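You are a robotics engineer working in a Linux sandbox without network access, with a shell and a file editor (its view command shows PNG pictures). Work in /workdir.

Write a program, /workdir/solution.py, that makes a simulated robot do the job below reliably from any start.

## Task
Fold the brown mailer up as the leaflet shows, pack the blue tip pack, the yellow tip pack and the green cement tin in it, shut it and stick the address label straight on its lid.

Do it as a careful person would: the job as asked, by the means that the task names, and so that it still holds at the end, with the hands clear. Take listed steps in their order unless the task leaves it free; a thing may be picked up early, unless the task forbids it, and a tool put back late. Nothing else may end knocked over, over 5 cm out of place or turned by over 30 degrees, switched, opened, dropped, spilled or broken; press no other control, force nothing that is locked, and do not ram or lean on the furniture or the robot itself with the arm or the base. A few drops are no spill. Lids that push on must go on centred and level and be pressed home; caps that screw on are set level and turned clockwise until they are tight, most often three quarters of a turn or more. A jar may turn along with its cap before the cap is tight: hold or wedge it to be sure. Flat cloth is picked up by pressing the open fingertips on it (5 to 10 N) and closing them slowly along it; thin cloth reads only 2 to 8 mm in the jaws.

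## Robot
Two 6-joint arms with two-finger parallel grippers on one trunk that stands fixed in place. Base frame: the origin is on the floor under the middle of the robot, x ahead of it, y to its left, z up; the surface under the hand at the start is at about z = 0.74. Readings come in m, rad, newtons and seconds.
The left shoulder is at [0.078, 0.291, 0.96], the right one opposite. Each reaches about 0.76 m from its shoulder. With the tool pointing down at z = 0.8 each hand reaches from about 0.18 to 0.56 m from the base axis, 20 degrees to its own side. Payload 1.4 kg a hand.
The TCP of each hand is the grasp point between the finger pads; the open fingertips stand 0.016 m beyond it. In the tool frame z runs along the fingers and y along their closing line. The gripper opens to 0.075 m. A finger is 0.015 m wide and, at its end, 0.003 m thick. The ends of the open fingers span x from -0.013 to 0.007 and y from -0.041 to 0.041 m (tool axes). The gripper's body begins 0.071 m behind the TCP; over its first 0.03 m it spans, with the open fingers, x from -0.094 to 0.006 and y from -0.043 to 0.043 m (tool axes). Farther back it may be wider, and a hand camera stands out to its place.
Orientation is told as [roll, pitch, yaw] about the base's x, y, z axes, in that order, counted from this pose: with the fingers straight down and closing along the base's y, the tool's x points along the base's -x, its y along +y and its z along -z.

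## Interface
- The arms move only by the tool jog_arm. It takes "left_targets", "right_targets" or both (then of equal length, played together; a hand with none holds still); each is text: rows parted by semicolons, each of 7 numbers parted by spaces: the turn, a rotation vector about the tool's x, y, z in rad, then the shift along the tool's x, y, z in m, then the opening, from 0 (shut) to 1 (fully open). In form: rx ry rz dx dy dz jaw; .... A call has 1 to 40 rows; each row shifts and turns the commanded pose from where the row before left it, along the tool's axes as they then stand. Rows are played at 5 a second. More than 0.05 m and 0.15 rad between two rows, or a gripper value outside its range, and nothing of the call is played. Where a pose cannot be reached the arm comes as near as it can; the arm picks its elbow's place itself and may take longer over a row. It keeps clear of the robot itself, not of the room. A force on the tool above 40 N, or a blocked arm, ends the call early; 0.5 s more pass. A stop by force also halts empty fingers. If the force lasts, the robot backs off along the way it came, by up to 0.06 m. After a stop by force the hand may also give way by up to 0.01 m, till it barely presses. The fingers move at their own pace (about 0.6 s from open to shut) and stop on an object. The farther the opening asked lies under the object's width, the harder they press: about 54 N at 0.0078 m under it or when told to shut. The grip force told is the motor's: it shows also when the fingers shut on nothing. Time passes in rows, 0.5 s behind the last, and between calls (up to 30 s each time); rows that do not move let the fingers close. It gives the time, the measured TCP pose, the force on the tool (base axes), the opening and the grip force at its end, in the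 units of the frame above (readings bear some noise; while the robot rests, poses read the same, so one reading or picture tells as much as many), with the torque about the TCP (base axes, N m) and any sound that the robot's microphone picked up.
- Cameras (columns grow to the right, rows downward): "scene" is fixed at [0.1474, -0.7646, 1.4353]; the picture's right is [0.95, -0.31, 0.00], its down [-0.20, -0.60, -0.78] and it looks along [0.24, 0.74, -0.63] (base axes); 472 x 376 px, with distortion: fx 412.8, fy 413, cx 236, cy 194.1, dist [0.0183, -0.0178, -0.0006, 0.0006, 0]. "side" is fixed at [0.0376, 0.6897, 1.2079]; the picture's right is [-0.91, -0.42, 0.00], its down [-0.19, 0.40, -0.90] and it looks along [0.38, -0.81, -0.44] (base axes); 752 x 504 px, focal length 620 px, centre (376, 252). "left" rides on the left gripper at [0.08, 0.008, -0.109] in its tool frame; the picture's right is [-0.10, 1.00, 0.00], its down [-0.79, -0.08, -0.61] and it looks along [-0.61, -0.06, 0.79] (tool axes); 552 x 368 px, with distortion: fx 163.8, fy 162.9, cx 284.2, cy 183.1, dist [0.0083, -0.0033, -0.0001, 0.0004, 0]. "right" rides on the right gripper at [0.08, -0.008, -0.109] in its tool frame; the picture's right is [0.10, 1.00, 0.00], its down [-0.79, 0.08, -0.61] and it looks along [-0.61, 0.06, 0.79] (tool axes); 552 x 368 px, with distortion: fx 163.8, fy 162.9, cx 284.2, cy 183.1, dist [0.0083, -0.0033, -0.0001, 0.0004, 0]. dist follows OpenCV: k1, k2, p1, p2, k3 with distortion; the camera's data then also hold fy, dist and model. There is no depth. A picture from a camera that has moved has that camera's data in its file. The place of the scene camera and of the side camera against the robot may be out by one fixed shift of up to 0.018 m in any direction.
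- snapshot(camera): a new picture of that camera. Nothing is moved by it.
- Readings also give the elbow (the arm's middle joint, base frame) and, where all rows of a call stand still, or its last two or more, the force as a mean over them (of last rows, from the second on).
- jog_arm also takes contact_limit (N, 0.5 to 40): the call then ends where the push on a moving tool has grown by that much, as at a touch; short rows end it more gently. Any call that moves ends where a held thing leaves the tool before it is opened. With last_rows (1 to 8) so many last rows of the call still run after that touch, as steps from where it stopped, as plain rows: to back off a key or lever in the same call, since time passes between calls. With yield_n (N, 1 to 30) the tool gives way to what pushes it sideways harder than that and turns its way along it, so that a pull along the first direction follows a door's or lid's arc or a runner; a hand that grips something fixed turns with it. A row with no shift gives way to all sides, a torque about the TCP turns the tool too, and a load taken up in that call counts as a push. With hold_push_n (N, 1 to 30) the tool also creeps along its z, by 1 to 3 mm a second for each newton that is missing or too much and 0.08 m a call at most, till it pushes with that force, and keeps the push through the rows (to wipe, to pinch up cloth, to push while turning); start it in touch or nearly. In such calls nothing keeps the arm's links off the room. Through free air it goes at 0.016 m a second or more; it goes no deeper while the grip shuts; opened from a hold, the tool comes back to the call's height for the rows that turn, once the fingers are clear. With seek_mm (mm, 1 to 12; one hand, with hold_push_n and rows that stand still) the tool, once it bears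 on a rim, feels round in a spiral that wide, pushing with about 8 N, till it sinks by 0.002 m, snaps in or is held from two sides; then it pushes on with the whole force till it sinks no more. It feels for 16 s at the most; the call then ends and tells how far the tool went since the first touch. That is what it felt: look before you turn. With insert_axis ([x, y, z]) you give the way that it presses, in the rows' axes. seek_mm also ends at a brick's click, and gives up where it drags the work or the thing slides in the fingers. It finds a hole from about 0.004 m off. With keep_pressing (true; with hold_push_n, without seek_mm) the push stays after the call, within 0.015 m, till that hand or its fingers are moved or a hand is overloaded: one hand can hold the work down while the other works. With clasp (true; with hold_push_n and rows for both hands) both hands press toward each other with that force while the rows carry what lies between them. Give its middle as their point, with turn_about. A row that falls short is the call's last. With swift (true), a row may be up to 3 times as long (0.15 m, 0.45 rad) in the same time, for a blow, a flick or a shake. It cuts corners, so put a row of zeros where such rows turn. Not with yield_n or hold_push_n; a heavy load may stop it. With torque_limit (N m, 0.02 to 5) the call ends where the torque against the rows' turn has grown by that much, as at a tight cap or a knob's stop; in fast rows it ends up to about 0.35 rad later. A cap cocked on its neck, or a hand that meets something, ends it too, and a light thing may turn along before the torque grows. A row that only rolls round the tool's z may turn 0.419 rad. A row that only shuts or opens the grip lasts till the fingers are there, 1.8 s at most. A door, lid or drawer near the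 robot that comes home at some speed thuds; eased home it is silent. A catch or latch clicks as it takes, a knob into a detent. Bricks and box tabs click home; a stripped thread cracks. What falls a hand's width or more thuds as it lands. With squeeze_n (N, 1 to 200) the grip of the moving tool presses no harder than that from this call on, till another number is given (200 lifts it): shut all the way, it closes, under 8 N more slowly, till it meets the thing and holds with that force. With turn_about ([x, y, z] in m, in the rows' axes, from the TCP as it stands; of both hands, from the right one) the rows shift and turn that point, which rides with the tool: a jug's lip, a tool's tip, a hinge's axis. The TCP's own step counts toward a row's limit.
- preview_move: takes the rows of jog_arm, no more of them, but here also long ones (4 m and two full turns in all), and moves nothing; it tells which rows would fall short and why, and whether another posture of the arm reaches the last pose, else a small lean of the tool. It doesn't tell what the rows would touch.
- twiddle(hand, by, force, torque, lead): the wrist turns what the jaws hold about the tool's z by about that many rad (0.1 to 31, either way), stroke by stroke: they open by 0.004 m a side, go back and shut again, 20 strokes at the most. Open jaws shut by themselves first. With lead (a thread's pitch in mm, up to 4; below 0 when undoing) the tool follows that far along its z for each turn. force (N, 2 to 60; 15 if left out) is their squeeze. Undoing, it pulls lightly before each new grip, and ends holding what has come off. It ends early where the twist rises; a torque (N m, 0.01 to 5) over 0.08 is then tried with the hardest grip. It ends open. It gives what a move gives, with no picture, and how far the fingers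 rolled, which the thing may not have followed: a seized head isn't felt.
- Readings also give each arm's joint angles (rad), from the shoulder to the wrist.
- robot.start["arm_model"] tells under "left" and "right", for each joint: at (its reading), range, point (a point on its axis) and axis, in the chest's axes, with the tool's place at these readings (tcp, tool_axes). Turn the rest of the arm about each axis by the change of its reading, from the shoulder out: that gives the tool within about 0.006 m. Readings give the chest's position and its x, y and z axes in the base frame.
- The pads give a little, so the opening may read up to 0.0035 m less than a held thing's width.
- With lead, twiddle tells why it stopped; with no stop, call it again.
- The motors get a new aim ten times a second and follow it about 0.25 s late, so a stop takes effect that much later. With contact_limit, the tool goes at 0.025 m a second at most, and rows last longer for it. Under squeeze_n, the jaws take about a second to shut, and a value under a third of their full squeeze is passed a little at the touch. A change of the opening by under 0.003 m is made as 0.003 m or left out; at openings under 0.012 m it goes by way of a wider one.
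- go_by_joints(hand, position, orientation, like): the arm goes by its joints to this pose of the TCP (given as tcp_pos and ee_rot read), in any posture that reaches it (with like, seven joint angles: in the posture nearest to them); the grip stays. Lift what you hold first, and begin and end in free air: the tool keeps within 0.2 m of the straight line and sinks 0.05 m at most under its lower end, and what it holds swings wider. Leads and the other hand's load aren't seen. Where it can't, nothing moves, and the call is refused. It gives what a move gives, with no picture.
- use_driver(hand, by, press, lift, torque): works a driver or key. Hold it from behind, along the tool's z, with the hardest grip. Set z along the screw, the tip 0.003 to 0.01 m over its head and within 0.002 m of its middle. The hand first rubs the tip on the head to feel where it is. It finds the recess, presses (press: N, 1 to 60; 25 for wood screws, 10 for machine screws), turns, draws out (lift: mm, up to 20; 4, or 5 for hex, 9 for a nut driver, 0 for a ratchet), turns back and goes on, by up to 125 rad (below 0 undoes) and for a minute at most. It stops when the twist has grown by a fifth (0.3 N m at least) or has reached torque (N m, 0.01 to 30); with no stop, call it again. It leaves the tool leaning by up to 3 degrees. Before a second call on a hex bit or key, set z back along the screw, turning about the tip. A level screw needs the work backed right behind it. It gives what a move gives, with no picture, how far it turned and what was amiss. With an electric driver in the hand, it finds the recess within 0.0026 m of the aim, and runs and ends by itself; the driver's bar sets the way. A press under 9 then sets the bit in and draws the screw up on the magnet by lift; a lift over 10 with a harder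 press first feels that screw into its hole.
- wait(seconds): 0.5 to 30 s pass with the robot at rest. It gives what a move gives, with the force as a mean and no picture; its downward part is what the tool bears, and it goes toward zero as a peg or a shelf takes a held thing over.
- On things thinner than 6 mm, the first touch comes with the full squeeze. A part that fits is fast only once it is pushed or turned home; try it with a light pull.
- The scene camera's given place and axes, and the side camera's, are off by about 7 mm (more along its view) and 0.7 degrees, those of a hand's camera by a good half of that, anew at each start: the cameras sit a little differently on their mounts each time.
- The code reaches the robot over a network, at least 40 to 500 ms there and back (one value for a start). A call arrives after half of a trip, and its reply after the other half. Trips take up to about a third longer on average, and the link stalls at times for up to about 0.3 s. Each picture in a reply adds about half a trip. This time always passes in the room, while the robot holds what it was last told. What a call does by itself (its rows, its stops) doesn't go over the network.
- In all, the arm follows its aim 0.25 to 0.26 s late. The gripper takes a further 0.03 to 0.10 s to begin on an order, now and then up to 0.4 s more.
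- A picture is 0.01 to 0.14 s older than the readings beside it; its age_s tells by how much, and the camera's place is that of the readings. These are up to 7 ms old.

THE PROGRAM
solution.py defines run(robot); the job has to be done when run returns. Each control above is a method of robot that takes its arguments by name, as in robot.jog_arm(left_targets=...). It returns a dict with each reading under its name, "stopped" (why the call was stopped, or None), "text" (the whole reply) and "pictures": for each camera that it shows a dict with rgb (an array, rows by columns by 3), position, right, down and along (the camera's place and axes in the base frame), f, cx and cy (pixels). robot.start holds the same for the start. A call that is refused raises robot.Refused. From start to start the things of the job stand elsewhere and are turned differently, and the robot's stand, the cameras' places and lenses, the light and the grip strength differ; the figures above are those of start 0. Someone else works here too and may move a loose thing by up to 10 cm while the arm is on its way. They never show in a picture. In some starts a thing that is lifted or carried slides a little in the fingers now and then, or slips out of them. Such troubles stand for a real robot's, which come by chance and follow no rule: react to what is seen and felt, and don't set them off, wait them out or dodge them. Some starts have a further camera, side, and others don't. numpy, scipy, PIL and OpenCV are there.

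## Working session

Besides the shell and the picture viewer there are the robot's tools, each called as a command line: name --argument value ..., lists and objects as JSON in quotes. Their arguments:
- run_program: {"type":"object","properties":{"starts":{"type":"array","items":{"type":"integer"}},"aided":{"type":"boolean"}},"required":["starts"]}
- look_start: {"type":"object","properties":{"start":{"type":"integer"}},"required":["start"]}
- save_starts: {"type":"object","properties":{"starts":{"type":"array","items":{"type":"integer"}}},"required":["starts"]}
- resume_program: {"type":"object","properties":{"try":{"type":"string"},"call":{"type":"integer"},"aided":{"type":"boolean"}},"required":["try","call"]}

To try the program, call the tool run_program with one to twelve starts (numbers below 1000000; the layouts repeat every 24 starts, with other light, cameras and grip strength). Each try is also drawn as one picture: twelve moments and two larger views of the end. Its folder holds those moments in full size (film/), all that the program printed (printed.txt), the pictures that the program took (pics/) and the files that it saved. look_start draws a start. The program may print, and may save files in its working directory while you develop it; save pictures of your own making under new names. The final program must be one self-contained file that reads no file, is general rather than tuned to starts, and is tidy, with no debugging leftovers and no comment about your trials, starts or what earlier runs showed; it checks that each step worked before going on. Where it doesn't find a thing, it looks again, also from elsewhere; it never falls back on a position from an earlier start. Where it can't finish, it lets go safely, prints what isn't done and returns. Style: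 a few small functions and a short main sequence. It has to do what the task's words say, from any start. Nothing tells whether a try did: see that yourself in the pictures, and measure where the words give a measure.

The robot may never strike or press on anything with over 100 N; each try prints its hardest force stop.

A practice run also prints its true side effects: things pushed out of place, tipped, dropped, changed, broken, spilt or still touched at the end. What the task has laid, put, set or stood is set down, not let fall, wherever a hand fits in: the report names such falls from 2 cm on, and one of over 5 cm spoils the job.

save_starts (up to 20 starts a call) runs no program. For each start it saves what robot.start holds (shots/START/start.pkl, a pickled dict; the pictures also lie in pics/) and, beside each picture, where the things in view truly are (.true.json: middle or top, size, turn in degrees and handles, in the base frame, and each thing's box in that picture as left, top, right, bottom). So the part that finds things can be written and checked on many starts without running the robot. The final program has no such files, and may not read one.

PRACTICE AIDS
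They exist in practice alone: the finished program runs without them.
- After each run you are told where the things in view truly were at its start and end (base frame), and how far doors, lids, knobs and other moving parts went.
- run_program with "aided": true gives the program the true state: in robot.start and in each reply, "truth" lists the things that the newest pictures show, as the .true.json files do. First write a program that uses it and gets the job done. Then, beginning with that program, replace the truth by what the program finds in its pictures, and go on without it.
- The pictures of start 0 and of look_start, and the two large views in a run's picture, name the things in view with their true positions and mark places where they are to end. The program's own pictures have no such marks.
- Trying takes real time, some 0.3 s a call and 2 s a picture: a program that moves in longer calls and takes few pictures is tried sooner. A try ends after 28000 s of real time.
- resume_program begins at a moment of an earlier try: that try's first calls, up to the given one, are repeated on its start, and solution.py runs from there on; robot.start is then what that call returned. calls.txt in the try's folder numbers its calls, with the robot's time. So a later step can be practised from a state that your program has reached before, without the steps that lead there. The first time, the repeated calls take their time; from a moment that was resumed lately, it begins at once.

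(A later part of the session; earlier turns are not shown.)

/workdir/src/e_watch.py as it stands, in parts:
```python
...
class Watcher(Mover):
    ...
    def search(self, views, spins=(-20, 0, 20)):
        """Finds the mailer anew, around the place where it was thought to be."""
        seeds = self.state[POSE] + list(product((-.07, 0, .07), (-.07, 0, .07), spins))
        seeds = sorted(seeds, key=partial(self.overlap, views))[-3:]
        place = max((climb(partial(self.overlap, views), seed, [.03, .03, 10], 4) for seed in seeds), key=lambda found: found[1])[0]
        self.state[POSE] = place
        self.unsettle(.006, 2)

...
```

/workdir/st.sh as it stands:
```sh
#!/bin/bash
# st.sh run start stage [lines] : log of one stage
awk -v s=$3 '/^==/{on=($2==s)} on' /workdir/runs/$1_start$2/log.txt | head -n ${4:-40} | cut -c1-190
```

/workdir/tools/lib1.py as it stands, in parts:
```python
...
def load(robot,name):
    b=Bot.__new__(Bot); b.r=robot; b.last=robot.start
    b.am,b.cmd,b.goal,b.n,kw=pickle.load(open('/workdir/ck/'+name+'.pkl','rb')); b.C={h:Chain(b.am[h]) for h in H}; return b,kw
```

```bash
cd /workdir && for s in 18 19 20 21 22; do ./st.sh 127 69 $s 40 | cut -c1-190; done
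```

```text
== 18 shut_lid call 538 t 834.7
  pair 7 0 0.25 [113 104 12 85] 0.25 [234 239 26 133] [151]
  look 541 r q0.96 n127 [393 -9] -89.1 err[-2 2] 0.7 
  pinch 542 r [56 61 218] d[-1 -1 1] F[0 0 0] w2.1 | [391 -7 741] -89 tilt0 rw85
  pair 11 0 0.38 [93 76 17 217] 0.25 [186 241 -4 128] [71]
  look 546 l q0.83 n116 [393 -13] -89.8 err[-2 -2] -0.1 
  follow 165 l [-38 41 135] d[2 -4 -4] F[0 -1 1] w30.1 | [390 -8 742] -89 tilt0 lw162 rw85
  over 556 l [-38 41 135] d[2 -4 -4] F[0 -1 1] w30.1 | [390 -8 742] -89 tilt0 lw162 rw85
  look 561 lrs q0.93 n407 [394 -13] -89.2 err[0 -1] 0.6 lw85(86)
  turned 562 r [55 45 188] d[-2 -2 0] F[0 2 -8] w2.1 | [389 -9 744] -87 tilt2 lw86 LI3 rw85 TU73
  look 566 lrs q0.92 n359 [395 -14] -88.2 err[2 -1] -0.4 TILT 2 TU72(73)
  pair 8 0 0.46 [83 23 9 232] 0.32 [114 105 -6 46] [64]
  look 568 l q0.92 n144 [395 -11] -88.2 err[1 1] 0.6 TILT 1 
  landed 569 l [-52 25 199] d[3 1 3] F[0 1 -3] w40.9 | [390 -8 742] -88 tilt1 lw86 rw85 TU74
  follow 120 l [-54 20 164] d[1 -1 -2] F[0 1 -5] w44.1 | [390 -8 741] -88 tilt0 lw86 LI5 rw85 TU124
  NOTE 577 stopped in row 4 (left hand): the held thing left the tool; the commanded pose is now the measured one
  anchor 579 left [0 0 0] 0.8
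  sandwich 580 l [-53 5 142] d[2 -1 -2] F[0 0 -4] w23.8 | [390 -8 741] -88 tilt0 lw86 LI20 rw85 TU146
  swung 582 l [-53 -28 83] d[0 0 -1] F[0 0 -2] w24.1 | [390 -8 741] -88 tilt0 lw89 LI68 rw89 TU145
  upright 584 l [-54 -20 102] d[1 -3 -7] F[0 -1 -2] w37.4 | [388 -7 741] -87 tilt0 lw89 LI71 rw89 TU104
  opened 586 l [-54 -19 102] d[1 -1 -6] F[0 -1 -2] w70.0 | [382 -7 741] -85 tilt0 lw89 LI68 rw89 TU105
  closed 589 l [-56 -23 75] d[-1 1 -3] F[0 -1 -13] w70.3 | [382 -7 741] -85 tilt0 lw89 LI91 rw89 TU88
  look 594 lsS q0.95 n404 [386 -11] -85.6 err[0 0] 0.1 LI84(91) TU91(88) rw85(89)
== 19 present_lid call 594 t 913.9
  found al 0.88 [267 -396] -88 err [-4 -1] 0.2
  pair 23 23 0.48 [86 3 204 63] 0.48 [86 3 204 63] [99]
  lift -1 80
  pair 56 23 0.90 [101 153 8 214] 0.54 [101 146 6 124] [30]
  look 600 l q0.96 n110 [384 -14] -86.1  
  look 603 r q0.90 n141 [386 -10] -85.3  
  look 611 lrs q0.93 n260 [409 -7] -68.8  
  pair 93 22 0.87 [101 166 5 189] 0.54 [101 193 6 128] [38]
  look 614 l q0.99 n121 [409 -7] -68.9  
  look 617 r q0.82 n130 [408 -6] -69.1  
  look 625 lrs q0.89 n234 [430 0] -50.1  
== 20 stick_label call 625 t 964.4
  found al 0.88 [267 -396] -88 err [-4 -1] 0.1
  pair 11 11 0.48 [86 3 234 63] 0.48 [86 3 234 63] [99]
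  lift -1 80
  found al 0.70 [268 -396] -87 err [-3 -1] 0.6
  snap 636 lifted r [178 -410 104] d[1 -1 1] F[0 1 -2] w12.9 | [275 -391 832] -87 tilt0
  snap 638 held r [188 -398 96] d[5 4 4] F[0 0 -3] w0.3 | [282 -391 834] -87 tilt0
  snap 640 up r [198 -382 191] d[1 0 -1] F[0 0 1] w0.3 | [267 -392 892] -87 tilt83
  look 644 lsS q0.98 n300 [429 1] -50.4 err[0 -1] 0.3 
  pair 4 68 0.42 [4 59 11 117] 0.72 [95 163 6 131] [26]
  look 646 r q1.00 n117 [432 1] -50.2  
  pair 114 0 0.53 [184 130 90 223] 0.61 [88 128 12 189] [39]
  slip [ 1.88 -7.94  0.34 10.21] 1766.7919
  look 652 l q0.94 n122 [430 0] -50.1 err[1 -2] 0.6 
  snap 654 laid r [21 -36 92] d[1 2 5] F[-1 3 -2] w0.3 | [447 -5 825] -50 tilt2
  snap 658 free r [24 -78 80] d[2 -1 -2] F[0 1 0] w12.3 | [443 -8 815] -50 tilt2
== 21 press_label call 663 t 1031.6
  look 665 l q0.66 n120 [430 2] -50.1  
== 22 check_label call 668 t 1048.2
  pair 27 0 0.51 [168 185 70 144] 0.46 [236 123 169 155] [198]
  look 672 lsS q0.75 n263 [428 0] -51.0 err[0 -1] 0.8 
  label [22.6  3.9  0. ] 2859.3208
DONE 1057.3
```

```bash
cd /workdir && ls runs/127_start69 runs/127_start69/film runs/127_start69/peek 2>/dev/null | head -60; grep -n -i "lid" runs/127_start69/printed.txt | tail -5; ls runs/127_start69/*.txt; tail -30 runs/127_start69/report.txt 2>/dev/null | cut -c1-600
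```

```text
runs/127_start69:
calls.txt
ck1.pkl
ck10.pkl
ck11.pkl
ck12.pkl
ck13.pkl
ck14.pkl
ck15.pkl
ck16.pkl
ck17.pkl
ck18.pkl
ck19.pkl
ck2.pkl
ck20.pkl
ck21.pkl
ck22.pkl
ck3.pkl
ck4.pkl
ck5.pkl
ck6.pkl
ck7.pkl
ck8.pkl
ck9.pkl
film
film.png
log.txt
peek
pics
printed.txt
solution.py
views

runs/127_start69/film:
00_0s.png
01_70s.png
02_157s.png
03_283s.png
04_409s.png
05_527s.png
06_700s.png
07_777s.png
08_874s.png
09_942s.png
10_991s.png
11_1058s.png

runs/127_start69/peek:
364_astray.png
369_pinch.png
371_swung.png
375_pinch.png
378_swung.png
384_on.png
386_both.png
388_pinch.png
398_steady.png
412_follow.png
414_pinch.png
417_press.png
runs/127_start69/calls.txt
runs/127_start69/log.txt
runs/127_start69/printed.txt
```

```bash
cd /workdir && ls runs/127_start69/peek | tr '\n' ' '; cat tools/pk.py; python3 tools/pk.py 127 69 589,654,658 ; cat tools/vw.py
```

```text
364_astray.png 369_pinch.png 371_swung.png 375_pinch.png 378_swung.png 384_on.png 386_both.png 388_pinch.png 398_steady.png 412_follow.png 414_pinch.png 417_press.png 419_press.png 428_steady.png 445_follow.png 447_pinch.png 450_press.png 452_press.png 464_pinch.png 468_pinch.png 472_down.png 483_pinch.png 487_pinch.png 491_down.png 502_pinch.png 506_pinch.png 510_down.png 519_pinch.png 532_follow.png 533_over.png 543_pinch.png 556_follow.png 557_over.png 563_turned.png 570_landed.png 576_follow.png 581_sandwich.png 583_swung.png 585_upright.png 587_opened.png 590_closed.png 636_lifted.png 638_held.png 640_up.png 654_laid.png 658_free.png # pk.py RUN START n,n,n [scale] [x0 y0 x1 y1] : peeks (first at or after n) -> v/m.png
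import cv2,glob,sys,numpy as np
a=sys.argv; fs=sorted(glob.glob(f'/workdir/runs/{a[1]}_start{a[2]}/peek/*.png'),key=lambda f:int(f.split('/')[-1].split('_')[0]))
k=float(a[4]) if len(a)>4 else 1; x0,y0,x1,y1=map(int,a[5:9]) if len(a)>5 else (0,0,360,360); ims=[]
for n in map(int,a[3].split(',')):
    f=next(f for f in fs if int(f.split('/')[-1].split('_')[0])>=n); im=cv2.imread(f)[y0:y1,x0:x1]
    im=(255*(im/255.)**.7).astype(np.uint8); im=cv2.resize(im,None,fx=k,fy=k,interpolation=cv2.INTER_CUBIC); cv2.putText(im,f.split('/')[-1][:-4],(3,14),0,.5,(0,0,255)); ims.append(im)
c=max(1,1500//ims[0].shape[1]); ims+=[ims[0]*0]*(-len(ims)%c if len(ims)>c else 0)
cv2.imwrite('/workdir/v/m.png',np.vstack([np.hstack(ims[i:i+c]) for i in range(0,len(ims),c)]))
import sys,pickle,cv2,numpy as np,glob
# vw.py cols size RUN:START:call[,call..] ... -> v/m.png (fixed cameras are cropped about the mailer)
cols,S=int(sys.argv[1]),int(sys.argv[2]); ims=[]
for a in sys.argv[3:]:
    run,st,calls=a.split(':')
    for c in calls.split(','):
        cam,r,d=pickle.load(open(f'/workdir/runs/{run}_start{st}/views/{int(c):03d}.pkl','rb')); p=r['pictures'][cam]; im=cv2.imdecode(p['rgb'],1)[...,::-1].copy()
        if cam in('scene','side'):
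            q=np.array([*d['state'][48:50],.81])-p['position']; z=q@p['along']; k=int(.21*p['f']/z)
            im=cv2.getRectSubPix(im,(2*k,int(1.6*k)),(int(p['cx']+p['f']*(q@p['right'])/z),int(p['cy']+p['f']*(q@p['down'])/z)))
        else: im=im[:,46:506]
        im=cv2.resize(im,(S,S*4//5),interpolation=cv2.INTER_CUBIC); cv2.putText(im,f'{st}:{c} {cam}',(3,12),0,.4,(0,0,255)); ims.append(im)
ims+=[ims[0]*0]*(-len(ims)%cols)
cv2.imwrite('/workdir/v/m.png',np.vstack([np.hstack(ims[i:i+cols]) for i in range(0,len(ims),cols)]))
```

View /workdir/runs/127_start69/film/11_1058s.png

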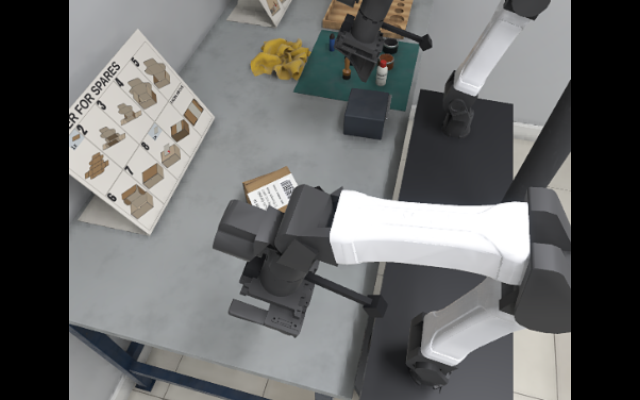

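```bash
cd /workdir && ls runs/127_start69/views | tail -14 | tr '\n' ' '; sed -n '654,676p' runs/127_start69/calls.txt | tr '\n' ';'; python3 tools/vw.py 3 480 127:69:643,644,665,670,671,672
```

```text
646.pkl 648.pkl 649.pkl 650.pkl 652.pkl 654.pkl 658.pkl 665.pkl 670.pkl 671.pkl 672.pkl 673.pkl 676.pkl 677.pkl 654 1012.0 s snapshot;655 1014.0 s jog_arm;656 1016.3 s jog_arm;657 1019.7 s jog_arm;658 1019.8 s snapshot;659 1021.1 s jog_arm;660 1023.0 s jog_arm;661 1025.2 s jog_arm;662 1028.4 s jog_arm;663 1031.6 s jog_arm;664 1034.3 s jog_arm;665 1034.4 s snapshot;666 1043.2 s jog_arm;667 1047.2 s jog_arm;668 1048.2 s jog_arm;669 1051.5 s jog_arm;670 1051.7 s snapshot;671 1051.8 s snapshot;672 1052.0 s snapshot;673 1052.4 s snapshot;674 1054.1 s jog_arm;675 1057.3 s jog_arm;676 1057.5 s snapshot;
```

View /workdir/v/m.png

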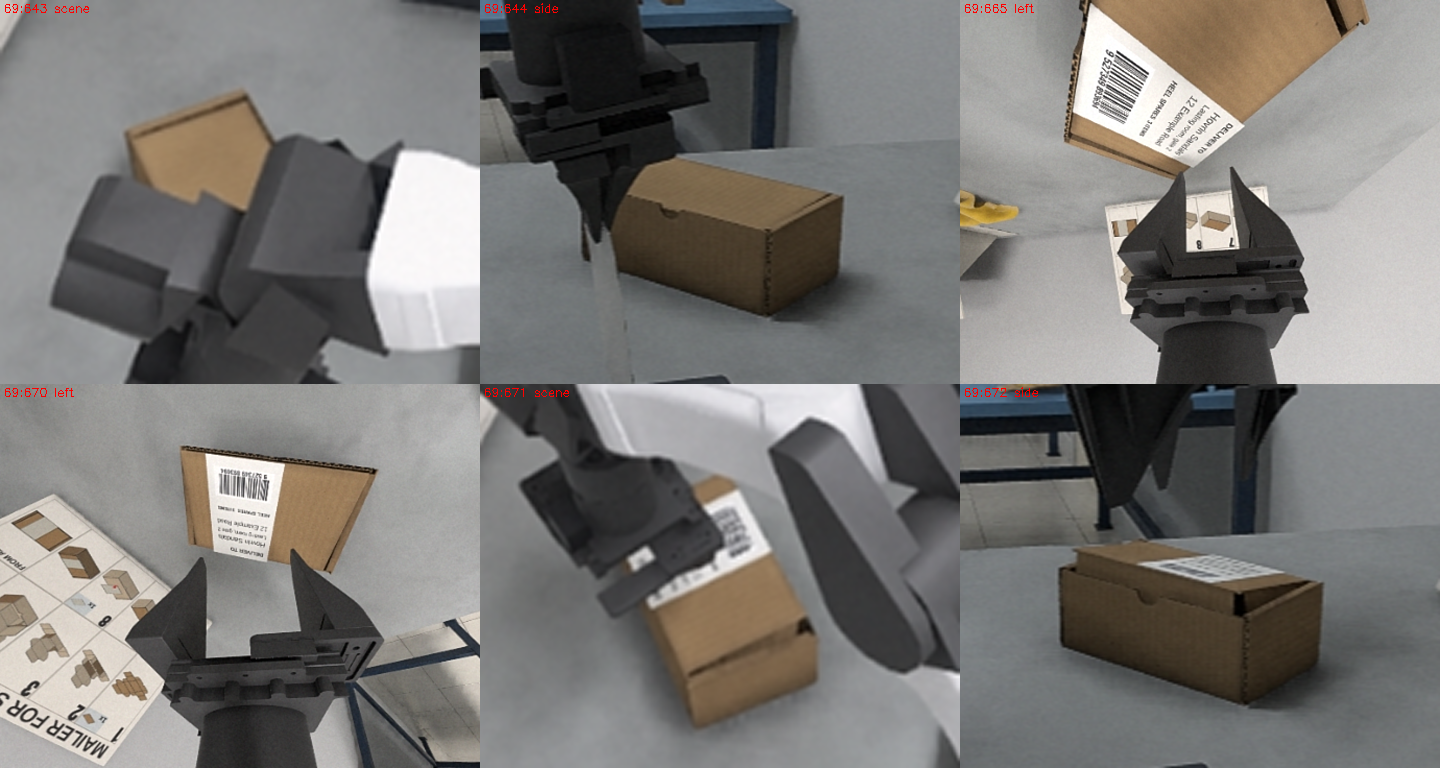

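```bash
cd /workdir && cat > /tmp/t.py <<'E'
import pickle,glob,sys
run,st=sys.argv[1:3]; lo=int(sys.argv[3])
for f in sorted(glob.glob(f'/workdir/runs/{run}_start{st}/views/*.pkl')):
    n=int(f.split('/')[-1][:-4])
    if n<lo: continue
    cam,r,d=pickle.load(open(f,'rb'))
    t=r.get('truth')
    if n==lo or '-v' in sys.argv: print(n,cam,t)
    if t: print(n,cam,[(x.get('name'),x.get('at') or x.get('angle') or x.get('opened')) for x in (t if isinstance(t,list) else t.get('things',[]))][:14])
E
python3 /tmp/t.py 127 69 665 | cut -c1-3000 | head -12; grep -n "def angles\|def true_\|def truth" -A14 tools/dev.py | head -70
```

```text
665 left [{'name': 'address label', 'centre': [0.443, -0.008, 0.814], 'size': [0.076, 0.114, 0.0], 'yaw': -50.0, 'tilt': 2, 'foot_top_z': [0.812, 0.817]}, {'name': 'brown mailer lid', 'centre': [0.428, 0.009, 0.812], 'moves': 'turns', 'axis': [0.65, -0.76, 0.0], 'pivot': [0.469, 0.045, 0.814], 'now': 91.3, 'shut_open': [90.0, 0.0]}, {'name': 'brown mailer back wall', 'centre': [0.47, 0.045, 0.778], 'moves': 'turns', 'axis': [0.65, -0.76, 0.0], 'pivot': [0.47, 0.045, 0.741], 'now': 91.0, 'shut_open': [90.0, 0.0]}, {'name': 'brown mailer right wall top', 'centre': [0.489, -0.064, 0.814], 'moves': 'turns', 'axis': [-0.76, -0.65, 0.0], 'pivot': [0.492, -0.066, 0.815], 'now': 91.6, 'shut_open': [90.0, 0.0]}, {'name': 'brown mailer right inner wall', 'centre': [0.487, -0.061, 0.778], 'handles': [[0.487, -0.06, 0.75]], 'moves': 'turns', 'axis': [-0.76, -0.65, 0.0], 'pivot': [0.487, -0.061, 0.814], 'now': 87.8, 'shut_open': [90.0, 0.0]}, {'name': 'brown mailer right outer wall', 'centre': [0.492, -0.066, 0.778], 'moves': 'turns', 'axis': [-0.76, -0.65, 0.0], 'pivot': [0.491, -0.066, 0.741], 'now': 89.6, 'shut_open': [90.0, 0.0]}, {'name': 'brown mailer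 tuck flap', 'centre': [0.386, -0.027, 0.777], 'handles': [[0.387, -0.026, 0.752]], 'moves': 'turns', 'axis': [0.65, -0.76, 0.0], 'pivot': [0.386, -0.027, 0.81], 'now': 88.3, 'shut_open': [90.0, 0.0]}, {'name': 'brown mailer left wall top', 'centre': [0.365, 0.081, 0.814], 'moves': 'turns', 'axis': [0.76, 0.65, 0.0], 'pivot': [0.363, 0.084, 0.815], 'now': 91.8, 'shut_open': [90.0, 0.0]}, {'name': 'brown mailer front wall', 'centre': [0.384, -0.028, 0.778], 'moves': 'turns', 'axis': [-0.65, 0.76, 0.0], 'pivot': [0.385, -0.028, 0.741], 'now': 89.3, 'shut_open': [90.0, 0.0]}, {'name': 'brown mailer left lid wing', 'centre': [0.372, 0.076, 0.785], 'handles': [[0.365, 0.07, 0.756]], 'moves': 'turns', 'axis': [-0.76, -0.65, -0.04], 'pivot': [0.372, 0.076, 0.812], 'now': 89.2, 'shut_open': [90.0, 0.0]}, {'name': 'brown mailer left inner wall', 'centre': [0.368, 0.078, 0.778], 'handles': [[0.368, 0.078, 0.75]], 'moves': 'turns', 'axis': [0.76, 0.65, 0.0], 'pivot': [0.368, 0.078, 0.814], 'now': 87.6, 'shut_open': [90.0, 0.0]}, {'name': 'brown mailer left outer wall', 'centre': [0.363, 0.083, 0.778], 'moves': 'turns', 'axis': [0.76, 0.65, 0.0], 'pivot': [0.363, 0.083, 0.741], 'now': 89.6, 'shut_open': [90.0, 0.0]}, {'name': 'label feeder', 'centre': [0.293, -0.39, 0.777], 'size': [0.12, 0.118, 0.075], 'yaw': -87.0, 'tilt': 0, 'foot_top_z': [0.74, 0.815]}, {'name': 'white dye bottle', 'centre': [0.285, -0.58, 0.782], 'size': [0.032, 0.032, 0.079], 'yaw': -90.0, 'tilt': 0, 'foot_top_z': [0.742, 0.821]}, {'name': 'mailer leaflet', 'centre': [0.818, -0.085, 0.873], 'size': [0.42, 0.193, 0.265], 'yaw': -89.0, 'tilt': 0, 'foot_top_z': [0.74, 1.005]}]
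665 left [('address label', None), ('brown mailer lid', None), ('brown mailer back wall', None), ('brown mailer right wall top', None), ('brown mailer right inner wall', None), ('brown mailer right outer wall', None), ('brown mailer tuck flap', None), ('brown mailer left wall top', None), ('brown mailer front wall', None), ('brown mailer left lid wing', None), ('brown mailer left inner wall', None), ('brown mailer left outer wall', None), ('label feeder', None), ('white dye bottle', None)]
670 left [('address label', None), ('brown mailer lid', None), ('brown mailer tuck flap', None), ('brown mailer left wall top', None), ('brown mailer back wall', None), ('brown mailer right wall top', None), ('brown mailer left lid wing', None), ('brown mailer right lid wing', None), ('brown mailer front wall', None), ('brown mailer left inner wall', None), ('brown mailer left outer wall', None), ('brown mailer right inner wall', None), ('brown mailer left front ear', None), ('brown mailer right outer wall', None)]
671 scene [('address label', None), ('brown mailer lid', None), ('brown mailer tuck flap', None), ('brown mailer left wall top', None), ('brown mailer back wall', None), ('brown mailer right wall top', None), ('brown mailer left lid wing', None), ('brown mailer right lid wing', None), ('brown mailer front wall', None), ('brown mailer left inner wall', None), ('brown mailer left outer wall', None), ('brown mailer right inner wall', None), ('brown mailer left front ear', None), ('brown mailer right outer wall', None)]
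672 side [('brown mailer', None), ('address label', None), ('brown mailer lid', None), ('brown mailer tuck flap', None), ('brown mailer left wall top', None), ('brown mailer back wall', None), ('brown mailer right wall top', None), ('brown mailer left lid wing', None), ('brown mailer right lid wing', None), ('brown mailer front wall', None), ('brown mailer left inner wall', None), ('brown mailer left outer wall', None), ('brown mailer right inner wall', None), ('brown mailer left front ear', None)]
673 left [('brown mailer', None), ('address label', None), ('brown mailer lid', None), ('brown mailer tuck flap', None), ('brown mailer left wall top', None), ('brown mailer back wall', None), ('brown mailer right wall top', None), ('brown mailer left lid wing', None), ('brown mailer right lid wing', None), ('brown mailer front wall', None), ('brown mailer left inner wall', None), ('brown mailer left outer wall', None), ('brown mailer right inner wall', None), ('brown mailer left front ear', None)]
676 scene [('brown mailer', None), ('address label', None), ('label feeder', None), ('brown mailer left wall top', None), ('brown mailer left lid wing', None), ('brown mailer left outer wall', None), ('brown mailer left inner wall', None), ('brown mailer left front ear', None), ('brown mailer tuck flap', None), ('brown mailer right front ear', None), ('brown mailer right wall top', None), ('brown mailer front wall', None), ('brown mailer right lid wing', None), ('white dye bottle', None)]
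677 side [('brown mailer', None), ('address label', None), ('label feeder', None), ('brown mailer left wall top', None), ('brown mailer left lid wing', None), ('brown mailer left outer wall', None), ('brown mailer left inner wall', None), ('brown mailer left front ear', None), ('brown mailer tuck flap', None), ('brown mailer right front ear', None), ('brown mailer right wall top', None), ('brown mailer front wall', None), ('brown mailer right lid wing', None), ('white dye bottle', None)]
9:def angles_of(T):
10-    A={pname(n):t['now'] for n,t in T.items() if 'now' in t}; m=T.get('brown mailer')
11-    for n,t in T.items():
12-        w=pname(n).split()
13-        if m and len(w)==3 and w[2]=='ear' and w[1] not in A and abs(t['axis'][2])>.3:
14-            a=np.array(t['axis'])*np.sign(t['axis'][2]); A[w[1]]=deg(np.arctan2(a[2],a@turn(Z,m['yaw'])@V*(1 if w[1]=='back' else -1)))
15-    return A
16-def short(n): return ''.join(w[0] for w in n.split()) if ' ' in n else n[:2].upper()
17-def notes(r): return ' // '.join(l for l in r['text'].split('\n') if l and not l.startswith(('t:','left_','right_','chest','left joints','right joints','stops so far')))
18-LOG=[None]
19-def say(*a):
20-    if LOG[0] is None: LOG[0]=open('log.txt','a',buffering=1)
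21-    print(*a,file=LOG[0])
22-class Count:
23-    def __init__(s,r,n): s.r=r; s.n=n; s.start=r.start; s.Refused=r.Refused; s.truth=s.old={}
```

```bash
cd /workdir && cat > tools/ang.py <<'E'
# ang.py RUN START LO HI part.. : true angles in saved views
import pickle,glob,sys
run,st=sys.argv[1:3]; lo,hi=int(sys.argv[3]),int(sys.argv[4]); parts=sys.argv[5:]
for f in sorted(glob.glob(f'/workdir/runs/{run}_start{st}/views/*.pkl')):
    n=int(f.split('/')[-1][:-4])
    if not lo<=n<=hi: continue
    cam,r,d=pickle.load(open(f,'rb'))
    T={x['name'].replace('brown mailer ',''):x for x in r.get('truth') or []}
    print(n,cam,' '.join(f"{k}={v['now']}" for k,v in T.items() if 'now' in v and any(k.endswith(p) for p in parts)), T.get('brown mailer',{}).get('centre',''),T.get('brown mailer',{}).get('tilt',''))
E
python3 tools/ang.py 127 69 640 680 lid flap wing; for s in 66 67 68 70 71 72 73 74 76; do echo $s; python3 tools/ang.py 127 $s 0 9999 lid | grep lid= | tail -12 | awk '{printf "%s %s; ", $1,$3}'; echo; done
```

```text
640 right left lid wing=89.2 lid=91.4 [0.425, 0.006, 0.741] 0
641 right left lid wing=89.2 lid=91.4 [0.425, 0.006, 0.741] 0
642 left lid=91.4 [0.425, 0.006, 0.741] 0
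643 scene lid=91.4 [0.425, 0.006, 0.741] 0
644 side lid=91.4  
646 right lid=91.4 tuck flap=88.2 left lid wing=89.2  
648 left lid=91.4 tuck flap=88.2 left lid wing=89.2  
649 scene lid=91.4 tuck flap=88.2 left lid wing=89.2  
650 side lid=91.4 tuck flap=88.2 left lid wing=89.2 [0.425, 0.006, 0.741] 0
652 left lid=91.4 left lid wing=89.2 tuck flap=88.2 [0.425, 0.006, 0.741] 0
654 side lid=91.3 tuck flap=88.4 left lid wing=89.2  
658 side lid=91.4 tuck flap=88.3 left lid wing=89.2  
665 left lid=91.3 tuck flap=88.3 left lid wing=89.2  
670 left lid=79.0 tuck flap=99.1 left lid wing=89.0 right lid wing=89.0  
671 scene lid=79.0 tuck flap=99.1 left lid wing=89.0 right lid wing=89.0  
672 side lid=79.0 tuck flap=99.1 left lid wing=89.0 right lid wing=89.0 [0.424, 0.005, 0.741] 0
673 left lid=79.0 tuck flap=99.1 left lid wing=89.0 right lid wing=89.0 [0.424, 0.005, 0.741] 0
676 scene left lid wing=89.0 tuck flap=99.1 right lid wing=89.0 [0.424, 0.005, 0.741] 0
677 side left lid wing=89.0 tuck flap=99.1 right lid wing=89.0 [0.424, 0.005, 0.741] 0
66
183 lid=0.0; 199 lid=0.0; 200 lid=0.0; 201 lid=0.0; 217 lid=0.0; 220 lid=0.0; 234 lid=0.0; 235 lid=0.0; 236 lid=0.0; 306 lid=-0.0; 310 lid=0.0; 311 lid=0.0; 
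67
127 lid=-0.0; 154 lid=0.0; 157 lid=0.0; 162 lid=0.0; 163 lid=0.0; 164 lid=0.0; 167 lid=0.0; 170 lid=0.0; 185 lid=0.0; 186 lid=0.0; 187 lid=0.0; 294 lid=-0.0; 
68
157 lid=0.0; 160 lid=0.0; 172 lid=0.0; 175 lid=0.0; 180 lid=0.0; 181 lid=0.0; 182 lid=0.0; 188 lid=0.0; 203 lid=0.0; 204 lid=0.0; 205 lid=0.0; 314 lid=-0.0; 
70
172 lid=0.1; 173 lid=0.1; 174 lid=0.1; 176 lid=0.1; 181 lid=0.1; 182 lid=0.1; 183 lid=0.1; 186 lid=0.1; 189 lid=0.1; 204 lid=0.1; 205 lid=0.1; 206 lid=0.1; 
71
131 lid=-0.0; 132 lid=-0.0; 161 lid=0.0; 164 lid=0.0; 169 lid=0.0; 170 lid=0.0; 171 lid=0.0; 198 lid=0.0; 336 lid=0.0; 340 lid=-0.1; 341 lid=-0.1; 344 lid=-0.1; 
72
252 lid=0.0; 264 lid=0.0; 267 lid=0.0; 272 lid=0.0; 273 lid=0.0; 274 lid=0.0; 277 lid=0.0; 280 lid=0.0; 295 lid=0.0; 296 lid=0.0; 297 lid=0.0; 406 lid=0.0; 
73
122 lid=-0.0; 134 lid=-0.0; 135 lid=-0.0; 136 lid=-0.0; 164 lid=-0.0; 167 lid=0.0; 172 lid=0.0; 173 lid=0.0; 174 lid=0.0; 302 lid=0.0; 306 lid=0.1; 307 lid=0.1; 
74
180 lid=0.0; 185 lid=0.0; 186 lid=0.0; 187 lid=0.0; 193 lid=0.0; 208 lid=0.0; 209 lid=0.0; 210 lid=0.0; 318 lid=-0.0; 322 lid=0.2; 323 lid=0.2; 326 lid=0.2; 
76
148 lid=0.0; 153 lid=0.0; 154 lid=0.0; 155 lid=0.0; 161 lid=0.0; 176 lid=0.0; 177 lid=0.0; 178 lid=0.0; 293 lid=0.0; 297 lid=0.0; 298 lid=0.0; 300 lid=0.0; Traceback (most recent call last):
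  File "/workdir/tools/ang.py", line 8, in <module>
    T={x['name'].replace('brown mailer ',''):x for x in r.get('truth') or []}
                                                        ^^^^^
AttributeError: 'NoneType' object has no attribute 'get'
Traceback (most recent call last):
  File "/workdir/tools/ang.py", line 8, in <module>
    T={x['name'].replace('brown mailer ',''):x for x in r.get('truth') or []}
                                                        ^^^^^
AttributeError: 'NoneType' object has no attribute 'get'
Traceback (most recent call last):
  File "/workdir/tools/ang.py", line 8, in <module>
    T={x['name'].replace('brown mailer ',''):x for x in r.get('truth') or []}
                                                        ^^^^^
AttributeError: 'NoneType' object has no attribute 'get'
Traceback (most recent call last):
  File "/workdir/tools/ang.py", line 8, in <module>
    T={x['name'].replace('brown mailer ',''):x for x in r.get('truth') or []}
                                                        ^^^^^
AttributeError: 'NoneType' object has no attribute 'get'
Traceback (most recent call last):
  File "/workdir/tools/ang.py", line 8, in <module>
    T={x['name'].replace('brown mailer ',''):x for x in r.get('truth') or []}
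                                                        ^^^^^
AttributeError: 'NoneType' object has no attribute 'get'
Traceback (most recent call last):
  File "/workdir/tools/ang.py", line 8, in <module>
    T={x['name'].replace('brown mailer ',''):x for x in r.get('truth') or []}
                                                        ^^^^^
AttributeError: 'NoneType' object has no attribute 'get'
Traceback (most recent call last):
  File "/workdir/tools/ang.py", line 8, in <module>
    T={x['name'].replace('brown mailer ',''):x for x in r.get('truth') or []}
                                                        ^^^^^
AttributeError: 'NoneType' object has no attribute 'get'
Traceback (most recent call last):
  File "/workdir/tools/ang.py", line 8, in <module>
    T={x['name'].replace('brown mailer ',''):x for x in r.get('truth') or []}
                                                        ^^^^^
AttributeError: 'NoneType' object has no attribute 'get'
Traceback (most recent call last):
  File "/workdir/tools/ang.py", line 8, in <module>
    T={x['name'].replace('brown mailer ',''):x for x in r.get('truth') or []}
                                                        ^^^^^
AttributeError: 'NoneType' object has no attribute 'get'
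```

```bash
cd /workdir && sed -i "s/    T={x\['name'\]/    if r is None: continue\n    T={x['name']/" tools/ang.py && ./st.sh 127 77 12 60 | cut -c1-200; sed -n '/def hold_walls/,$p' src/h_fold.py | head -0; sed -n '150,323p' src/h_fold.py
```

```text
== 12 close_side left call 353 t 643.8
  pair 14 0 0.08 [49 122 4 50] 0.51 [235 123 135 154] [308]
  astray 356 l [-93 91 79] d[2 0 0] F[-1 -1 1] w30.0 | [404 -16 741] -91 tilt0 FR72 lbe92 lfe82 li22 lo41 rbe91
  anchor 358 left [0 1 -3] 1.3
  look 360 l q0.94 n125 [396 -14] -91.4 err[2 1] -0.3 
  pinch 361 l [-94 91 27] d[1 1 3] F[0 0 0] w2.1 | [404 -16 742] -91 tilt0 FR72 lbe90 lfe82 li22 lo41 rbe91
  swung 363 l [-100 21 42] d[1 2 1] F[0 0 -6] w2.1 | [404 -16 741] -92 tilt0 BA39 FR72 lbe74 lfe82 li22 lo41 rbe91
  pair 16 0 0.70 [42 82 7 110] 0.82 [51 124 -6 50] [97]
  look 366 r q0.99 n84 [394 -14] -91.6 err[0 1] 0.5 BA39(39) lbe77(74)
  pinch 367 r [97 63 39] d[2 -2 -3] F[0 0 1] w2.1 | [403 -16 741] -92 tilt0 BA39 FR72 lbe74 lfe82 li22 lo41 rbe90
  swung 370 r [94 17 34] d[-1 -2 -3] F[0 0 -4] w2.0 | [403 -16 741] -92 tilt0 BA81 FR72 lbe76 li22 lo40 rbe90 rfe82
  look 373 ls q0.87 n238 [394 -15] -91.8 err[1 0] 0.3 BA82(81)
  pair 1 0 0.94 [89 150 26 117] 0.70 [42 63 -5 163] [39]
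  look 375 l q0.97 n201 [394 -16] -91.9 err[2 -1] 0.2 
  on 376 l [-101 -30 73] d[0 3 1] F[0 0 -4] w45.0 | [403 -16 741] -92 tilt0 BA81 FR73 lbe76 lfe81 li22 lo40 rbe90 rfe82
  both 378 l [-100 24 71] d[2 3 2] F[0 -1 -12] w45.2 | [403 -16 741] -92 tilt0 BA81 FR88 lbe75 lfe83 li22 lo38 rbe90 rfe82
  pinch 380 r [97 4 30] d[0 1 2] F[0 1 -1] w2.2 | [403 -16 742] -92 tilt0 BA82 FR88 lbe75 lfe83 li22 lo38 rbe88 rfe88
  look 386 lsS q0.90 n462 [394 -14] -91.8 err[2 1] 0.3 FR87(88) lo36 li17(22) rfe89(88) ro36(36)
  FAILED 386 the walls are not held upright
  look 398 lrsS q0.22 n850 [394 -14] -91.8 err[19 -4] 8.3 TILT 35 FR87(69) rfe89(80)
  look 406 lrsS q0.24 n824 [394 -14] -91.8 err[19 -4] 8.3 TILT 35 FR87(69) rfe89(80)
  found btp 0.25 [210 199] 90 err [1 1] 0.8
  found ytp 0.47 [271 242] 77 err [2 1] 1.9
  found gct 0.21 [500 223] 0 err [-3 2] 75.1
  pair 36 0 0.87 [56 88 -11 167] 0.49 [238 123 141 211] [300]
  look 420 rsS q0.14 n400 [394 -14] -91.8 err[-47 -13] -19.7 TILT 8 FR87(76) BA81(35) rfe89(80)
  FAILED 420 the mailer is not to be made out
  look 430 lrsS q0.26 n686 [394 -14] -91.8 err[-50 -16] -19.7 TILT 17 FR87(74) BA81(19) rfe89(80)
  look 438 lrsS q0.23 n613 [394 -14] -91.8 err[-50 -16] -19.7 TILT 17 FR87(74) BA81(19) rfe89(80)
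  found btp 0.32 [210 198] 89 err [1 1] 0.3
  found ytp 0.48 [270 241] 76 err [2 1] 0.8
  found gct 0.19 [500 223] 0 err [-3 2] 75.1
  pair 36 0 0.87 [56 88 -11 167] 0.49 [238 123 141 211] [300]
  look 452 rsS q0.08 n362 [394 -14] -91.8 err[-50 -16] -19.7 TILT 17 FR87(74) BA81(36) rfe89(80)
  FAILED 452 the mailer is not to be made out
  look 462 lrsS q0.24 n651 [394 -14] -91.8 err[-50 -16] -19.7 TILT 17 FR87(74) BA81(19) rfe89(80)
  look 470 lrsS q0.25 n669 [394 -14] -91.8 err[-50 -16] -19.7 TILT 17 FR87(74) BA81(19) rfe89(80)
  found btp 0.32 [210 199] 89 err [1 1] 0.3
  found ytp 0.47 [271 241] 75 err [2 1] 0.5
  found gct 0.19 [500 223] 0 err [-3 1] 75.1
  pair 36 0 0.87 [56 88 -11 167] 0.49 [238 123 141 211] [300]
  look 484 rsS q0.08 n372 [394 -14] -91.8 err[-50 -16] -19.7 TILT 17 FR87(74) BA81(36) rfe89(80)
  FAILED 484 the mailer is not to be made out
GAVE UP
        self.move(**{hand: [at(a) for a in steps(first, 157, 10)]})
        self.trace('turned', hand)
        free = at(85).but(jaw=.025)
        self.move(**{hand: [at(a) for a in steps(157, 85, 10)] + [free, free.by(-free.R[:, 2] * .04)]})
        self.check(ear, 82, 60)

    def stand_back_ear(self, hand):
        ear, alongs = hand + ' back ear', [(0, SIDES[hand] * .008)]
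        self.settle()
        if self.angles[ear] < 9:
            self.pry(hand, ear, alongs, NEAR_BACK, 50)
        self.overbend(hand, ear, alongs, NEAR_BACK + AROUND_BACK, 176)

    def start_side(self, hand):
        """Raises an inner wall, pushes it upright, pinches it and lifts the outer wall by it."""
        def lifted(pad, a, upright=90):
            hinge = crease(top, {outer: a})[0]
            return pad(upright, 90 - upright, .018, CARD).on(TIP).by(hinge - PANELS[top].hinge, jaw=0)
        out, (outer, top, inner) = SIDES[hand] * U, flap(hand + ' outer')
        self.settle()
        if self.angles[outer] > 20:
            return
        if self.angles[top] + self.angles[inner] < 9:
            self.pry(hand, top, [(0, 0), (.1, .025), (.1, -.025)], MIDDLE, 55)
        start, pads = self.angles[outer] + self.angles[top] + self.angles[inner], pads_along(top, {}, [(0, 0)], 3)
        ways = [(cost + (25 - lean) / 60, pad, partial(sweeping, pad, lean=lean)) for (cost, pad), lean in product(pads, (25, 17, 10))]
        options = [(cost, [at(start).by(out * BEHIND), lifted(pad, 0), lifted(pad, 88)]) for cost, pad, at in ways]
        states = [{}, {top: 90, inner: 0}, {outer: 88, top: 2, inner: 0}]
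        pad, at = ways[self.team(hand, options, states, flap(outer), MIDDLE, 3 * out)][1:]
        self.get_behind(hand, at, start, out)
        self.follow(hand, at, steps(start, 88, 16))
        self.move(**{hand: [lifted(pad, 5).but(jaw=.015), lifted(pad, 5)]}, step=.01, squeeze=200, brace=True)
        self.grasped(hand)
        self.follow(hand, partial(lifted, pad), steps(5, 88, 14))
        end = lifted(pad, 50, 70)
        self.move(**{hand: [lifted(pad, 70, 80), end, end.but(jaw=.05), end.by(-end.R[:, 2] * .04, jaw=.05)]}, brace=True)
        self.angles.update({top: 4, inner: 19})
        self.check(outer, 39, 20)

    def raise_back(self, hand, angle):
        """Pinches a standing back ear, takes the back wall over from the other hand and swings it up to an angle."""
        def at(tilt, splay, a):
            grip = Aim([s * .095, .034, .036], leaning(90 - start + tilt))
            return swung(grip.turned([s * .095, .0563, 0], s * Z, np.interp(a - start, [0, 25], [ajar, splay])), a)
        s, ear, start = SIDES[hand], hand + ' back ear', self.angles['back']
        ajar, ways, marks = 90 - self.angles[ear], list(product(range(-15, 31, 5), (0, 8, 16, 22))), np.linspace(start, angle, 8)
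        options = [((tilt + 2 * splay) / 200, [at(tilt, splay, a) for a in marks]) for tilt, splay in ways]
        way = ways[self.pick(hand, options, [{'back': a} for a in marks], [ear, 'back'])]
        self.pinch(hand, at(*way, start))
        if self.goal[OTHER[hand]].force.any():
            self.let_go(OTHER[hand], back=.04, up=.03)
        self.move(**{hand: [at(*way, a) for a in steps(start, angle, 4)]})
        self.trace('swung', hand)
        self.angles.update({'back': angle, ear: 90 - way[1] * .8})

    def draw_walls(self, clamp):
        """The left hand draws the front wall upright with one fingertip on its ear, and sets the other tip on the back ear."""
        def edge(wall, point, angle):
            R, t = fold({**self.angles, wall: angle})[f'left {wall} ear']
            return R @ [*point, CARD / 2] + t

        def at(lean, a, share=0., weight=4):
            span = edge('back', (-.122, .1256), 88) - front(88)
            x, y = turn(span, -lean) @ unit(np.cross(span, -Z)), unit(span)
            return Aim(front(a) + share * span, np.c_[x, y, np.cross(x, y)], norm(span) - CARD, -weight * Z,
                       TIP + V * norm(span) * (share - .5))
        self.look('left', 'scene', spans={'front': (55, 90)})
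        front, start, leans = partial(edge, 'front', (-.139, -.1168)), self.angles['front'], (0, 6, 12, 18)
        options = [(lean / 100, [at(lean, a) for a in (start, 88)]) for lean in leans]
        at = partial(at, leans[self.pick('left', options, [{}, {'front': 88}], ['front', 'left front ear', 'left back ear'], clamp)])
        self.touch_down('left', at(start), push=2)
        self.trace('on', 'left')
        self.move(left=[at(a).but(force=V * .7 - 4 * Z) for a in steps(start, 88, 3)] + [at(88, .75, 12)], push=3)
        self.trace('both', 'left')
        self.angles.update(back=88, front=88)

    def stand_walls(self):
        """Brings front and back wall upright, and keeps them so by pinching both right ears where their ends meet."""
        clamp = Aim([.097, .003, .028], leaning(31))
        self.settle()
        self.park('right')
        if self.angles['back'] < 30:
            self.raise_back('left', 45)
        self.raise_back('right', 88)
        self.draw_walls(clamp)
        slack = self.aim('right').on(TIP).but(force=NONE)
        self.move(right=[slack, slack.but(jaw=.03), clamp.but(jaw=.03), clamp], step=.012, squeeze=200)
        self.grasped('right')
        self.move(right=clamp.but(force=-13 * Z))
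        self.let_go('left', self.goal['left'].jaw + .004)
        self.angles.update(dict.fromkeys(['right front ear', 'right back ear'], 89))
        self.look('left', *self.fixed, spans={'front': (60, 95), 'back': (40, 95)})
        if min(self.angles['front'], self.angles['back']) < 82:
            raise Failed('the walls are not held upright')

    def roll(self, hand):
        """Pushes a side flap up and over the ears, squeezes its inner wall against the outer one and presses it home."""
        def state(a):
            outer = min(a - bent, 90)
            top = np.interp(a - outer, [0, 90, 180], [0, 25, 70])
            return dict(zip(parts, (outer, top, a - outer - top)))

        def at(v, tilt, a):
            R, t = fold(state(a))[parts[2]]
            point = R @ [s * np.interp(a, [75, 110], [.234, .226]), palm(v, tilt).on(TIP).p[1], -np.interp(a, [150, 200], [.003, 0])] + t
            lean = np.interp(a, [60, 110, 190, 245], [35, 25, 20, 0])
            hand_axes = turn(s * V, lean) @ leaning(tilt)
            jaw = (np.interp(a, [166, 182, 200], [.12, .1, .098]) - s * point[0]) / np.cos(rad(lean))
            jaw = np.interp(a, [65, 115], [0, OPEN]) if a < 180 else jaw
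            inward = -s * U * np.interp(a, [170, 190, 230, 250], [0, 1.5, 1.5, 0])
            return Aim(point, hand_axes, np.clip(jaw, 0, OPEN), inward, finger=-s * np.sign(hand_axes[0, 1]))

        def palm(v, tilt):
            return Aim([s * .095, v, .077], leaning(tilt), .013, point=PALM)
        s, parts, ears = SIDES[hand], flap(hand + ' outer'), [hand + ' front ear', hand + ' back ear']
        bent = self.angles[parts[1]] + self.angles[parts[2]]
        start, ways = self.angles[parts[0]] + bent, list(product((-.034, -.038), (33, 37)))
        marks = np.linspace(start, 265, 8)
        options = [(tilt / 15 - 100 * v, [at(v, tilt, a) for a in marks] + [palm(v, tilt)]) for v, tilt in ways]
        way = ways[self.pick(hand, options, [state(a) for a in (*marks, 265)], parts + ears)]
        at = partial(at, *way)
        self.get_behind(hand, at, start, s * U)
        self.steady(OTHER[hand])
        self.angles.update(state(150))
        try:
            self.follow(hand, at, [a for a in steps(start, 180, 17) if start < 175] + [194, 208, 222, 236, 250], 20)
            self.move(**{hand: self.aim(hand).on(TIP).but(jaw=0, force=NONE)}, squeeze=200)
            self.grasped(hand, .005, .016)
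            self.latch(hand, palm(*way).by(U * (self.felt(hand).p[0] - s * .095)))
        except Failed:
            reached = min(range(60, 251, 10), key=lambda a: norm(at(a).tcp - self.felt(hand).tcp))
            self.move(**{hand: [at(a) for a in steps(reached, min(reached, 120), 15)]})
            raise
        self.locked.update(dict.fromkeys(parts + ears + ['front', 'back'], 89.6))
        self.angles.update(self.locked)

    def latch(self, hand, home):
        """Presses a rolled wall down with the palm while the fingers let it go and squeeze it in turn, till its tabs click."""
        light, firm, clicks = home.but(force=-9 * Z), home.but(force=V * 2 - 33 * Z), self.clicks
        prying = firm.turned(home.p, -SIDES[hand] * V, 7).but(force=firm.force)
        self.move(**{hand: [self.aim(hand).but(jaw=home.jaw), home.by(Z * .008), home.by(Z * .003), light]}, step=.005, push=5)
        for squeeze in 7, 25, 15, 25, 200, 7, 25:
            shut = [light] + [light.but(jaw=0)] * 6 + [firm.but(jaw=0)] * 2
            try:
                for way in shut, [prying.but(jaw=0)] + [prying.but(jaw=.017)] * 3, [firm.but(jaw=.035)] * 2:
                    if self.clicks == clicks:
                        self.move(**{hand: way}, push=4, squeeze=squeeze)
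                        self.trace('press', hand)
            except Failed:
                self.move(**{OTHER[hand]: self.aim(OTHER[hand]).but(force=-13 * Z)})
                if norm(self.felt(hand).on(PALM).p - home.p) > .04:
                    raise
            if self.clicks > clicks:
                return self.move(**{hand: home.but(force=-13 * Z, jaw=0)}, squeeze=30)
        raise Failed(f'the {hand} wall has not clicked home')

    def close_side(self, hand):
        """Rolls a side wall in while the other hand keeps hold of the ears, or of the finished wall."""
        other = OTHER[hand]
        if self.keeper != other or not .0008 < self.width(other) < .016:
            self.keeper = None
            self.take_wall(other) if self.locked else self.stand_walls()
            self.keeper = other
        self.move(**{other: self.aim(other).but(force=-13 * Z)})
        if self.locked:
            self.look(hand, 'scene', spans={hand + ' outer': (20, 70)})
        self.roll(hand)
        self.keeper = hand
        self.let_go(other, back=.08)

    def close_last_side(self):
        self.close_side('right')
        self.keeper = None
        self.let_go('right', back=.08)
```

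```bash
cd /workdir && for r in 122:54 122:55 122:56 122:57 122:58 122:59 122:60 122:61 122:62 122:63 122:64 122:65 127:66 127:67 127:68 127:69 127:70 127:71 127:72 127:73 127:74 127:75 127:76 127:77; do ./st.sh ${r%:*} ${r#*:} 12 22 > /tmp/s.txt; python3 - $r <<'E'
import re,sys
L=open('/tmp/s.txt').read().split('\n'); out=[]
def g(l,k):
    m=re.search(r' '+k+r'(\d+)(\(\d+\))?',l); return (m.group(1)+(m.group(2) or '')) if m else '-'
seen=0
for l in L:
    w=l.split()
    if not w: continue
    if w[0]=='swung': out.append(f"sw{w[2]} {g(l,'BA')} e{g(l,'lbe' if w[2]=='l' else 'rbe')}"); seen+=1
    elif w[0]=='both': out.append(f"both {g(l,'BA')}/{g(l,'FR')} lbe{g(l,'lbe')}")
    elif w[0]=='pinch' and seen>=2 and w[2]=='r': out.append(f"clamp {g(l,'BA')}/{g(l,'FR')}")
    elif w[0]=='look' and seen>=2 and len(w[2])>1: out.append(f"look {g(l,'BA')}/{g(l,'FR')}")
print(sys.argv[1],' | '.join(out[:7]))
E
done
```

```text
122:54 swl 44 e74 | swr 87 e82 | look 87(87)/- | both 87/88 lbe81 | clamp 87/88 | look -/87(88)
122:55 swl 44 e73 | swr 87 e82 | look 88(87)/- | both 87/88 lbe81 | clamp 88/88 | look -/88(88)
122:56 swl 44 e74 | swr 87 e83 | look 87(87)/- | both 87/88 lbe82 | clamp 87/88 | look -/88(88)
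122:57 swl 44 e74 | swr 87 e82 | look 86(87)/- | both 87/87 lbe79 | clamp 87/86 | look -/85(86)
122:58 swl 45 e74 | swr 87 e82 | look 87(87)/- | both 87/86 lbe81 | clamp 88/86 | look -/86(86)
122:59 swl 45 e74 | swr 88 e82 | look 87(88)/- | both 88/88 lbe82 | clamp 88/88 | look -/88(88)
122:60 swl 45 e74 | swr 87 e81 | look 86(87)/- | both 87/88 lbe79 | clamp 87/87 | look -/87(87)
122:61 swl 44 e82 | swr 87 e82 | look 86(87)/- | both 87/88 lbe82 | clamp 87/88 | look -/87(88)
122:62 swl 44 e73 | swr 87 e90 | look 87(87)/- | both 87/88 lbe82 | clamp 87/88 | look -/88(88)
122:63 swl 44 e74 | swr 87 e82 | look 87(87)/- | both 87/87 lbe81 | clamp 88/87 | look -/87(87)
122:64 swl 44 e74 | swr 88 e82 | look 87(88)/- | both 88/86 lbe82 | clamp 88/86 | look -/85(86)
122:65 swl 45 e74 | swr 87 e82 | look 87(87)/- | both 87/87 lbe82 | clamp 87/87 | look -/87(87)
127:66 swl 44 e74 | swr 87 e82 | look 86(87)/- | both 87/87 lbe80 | clamp 87/87 | look -/87(87)
127:67 swl 44 e74 | swr 87 e82 | look 86(87)/- | both 87/88 lbe81 | clamp 87/88 | look -/87(88)
127:68 swl 45 e82 | swr 88 e90 | look 87(88)/- | both 88/88 lbe83 | clamp 88/88 | look -/87(88)
127:69 swl 44 e74 | swr 87 e82 | look 87(87)/- | both 87/89 lbe81 | clamp 87/89 | look -/88(89)
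127:70 swl 45 e73 | swr 88 e82 | look 88(88)/- | both 88/89 lbe83 | clamp 88/89 | look -/88(89)
127:71 swl 45 e74 | swr 88 e82 | look 88(88)/- | both 88/87 lbe82 | clamp 88/87 | look -/85(87)
127:72 swl 45 e74 | swr 87 e82 | look 86(87)/- | both 87/88 lbe81 | clamp 87/88 | look -/87(88)
127:73 swl 45 e82 | swr 87 e90 | look 87(87)/- | both 87/89 lbe82 | clamp 88/89 | look -/88(89)
127:74 swl 44 e74 | swr 87 e82 | look 86(87)/- | both 87/89 lbe81 | clamp 87/89 | look -/87(89)
127:75 swl 44 e74 | swr 87 e82 | look 86(87)/- | both 87/89 lbe80 | clamp 87/88 | look -/88(88)
127:76 swl 44 e74 | swr 87 e82 | look 87(87)/- | both 87/88 lbe81 | clamp 87/88 | look -/87(88)
127:77 swl 39 e74 | swr 81 e90 | look 82(81)/- | both 81/88 lbe75 | clamp 82/88 | look -/87(88) | look -/87(69)
```

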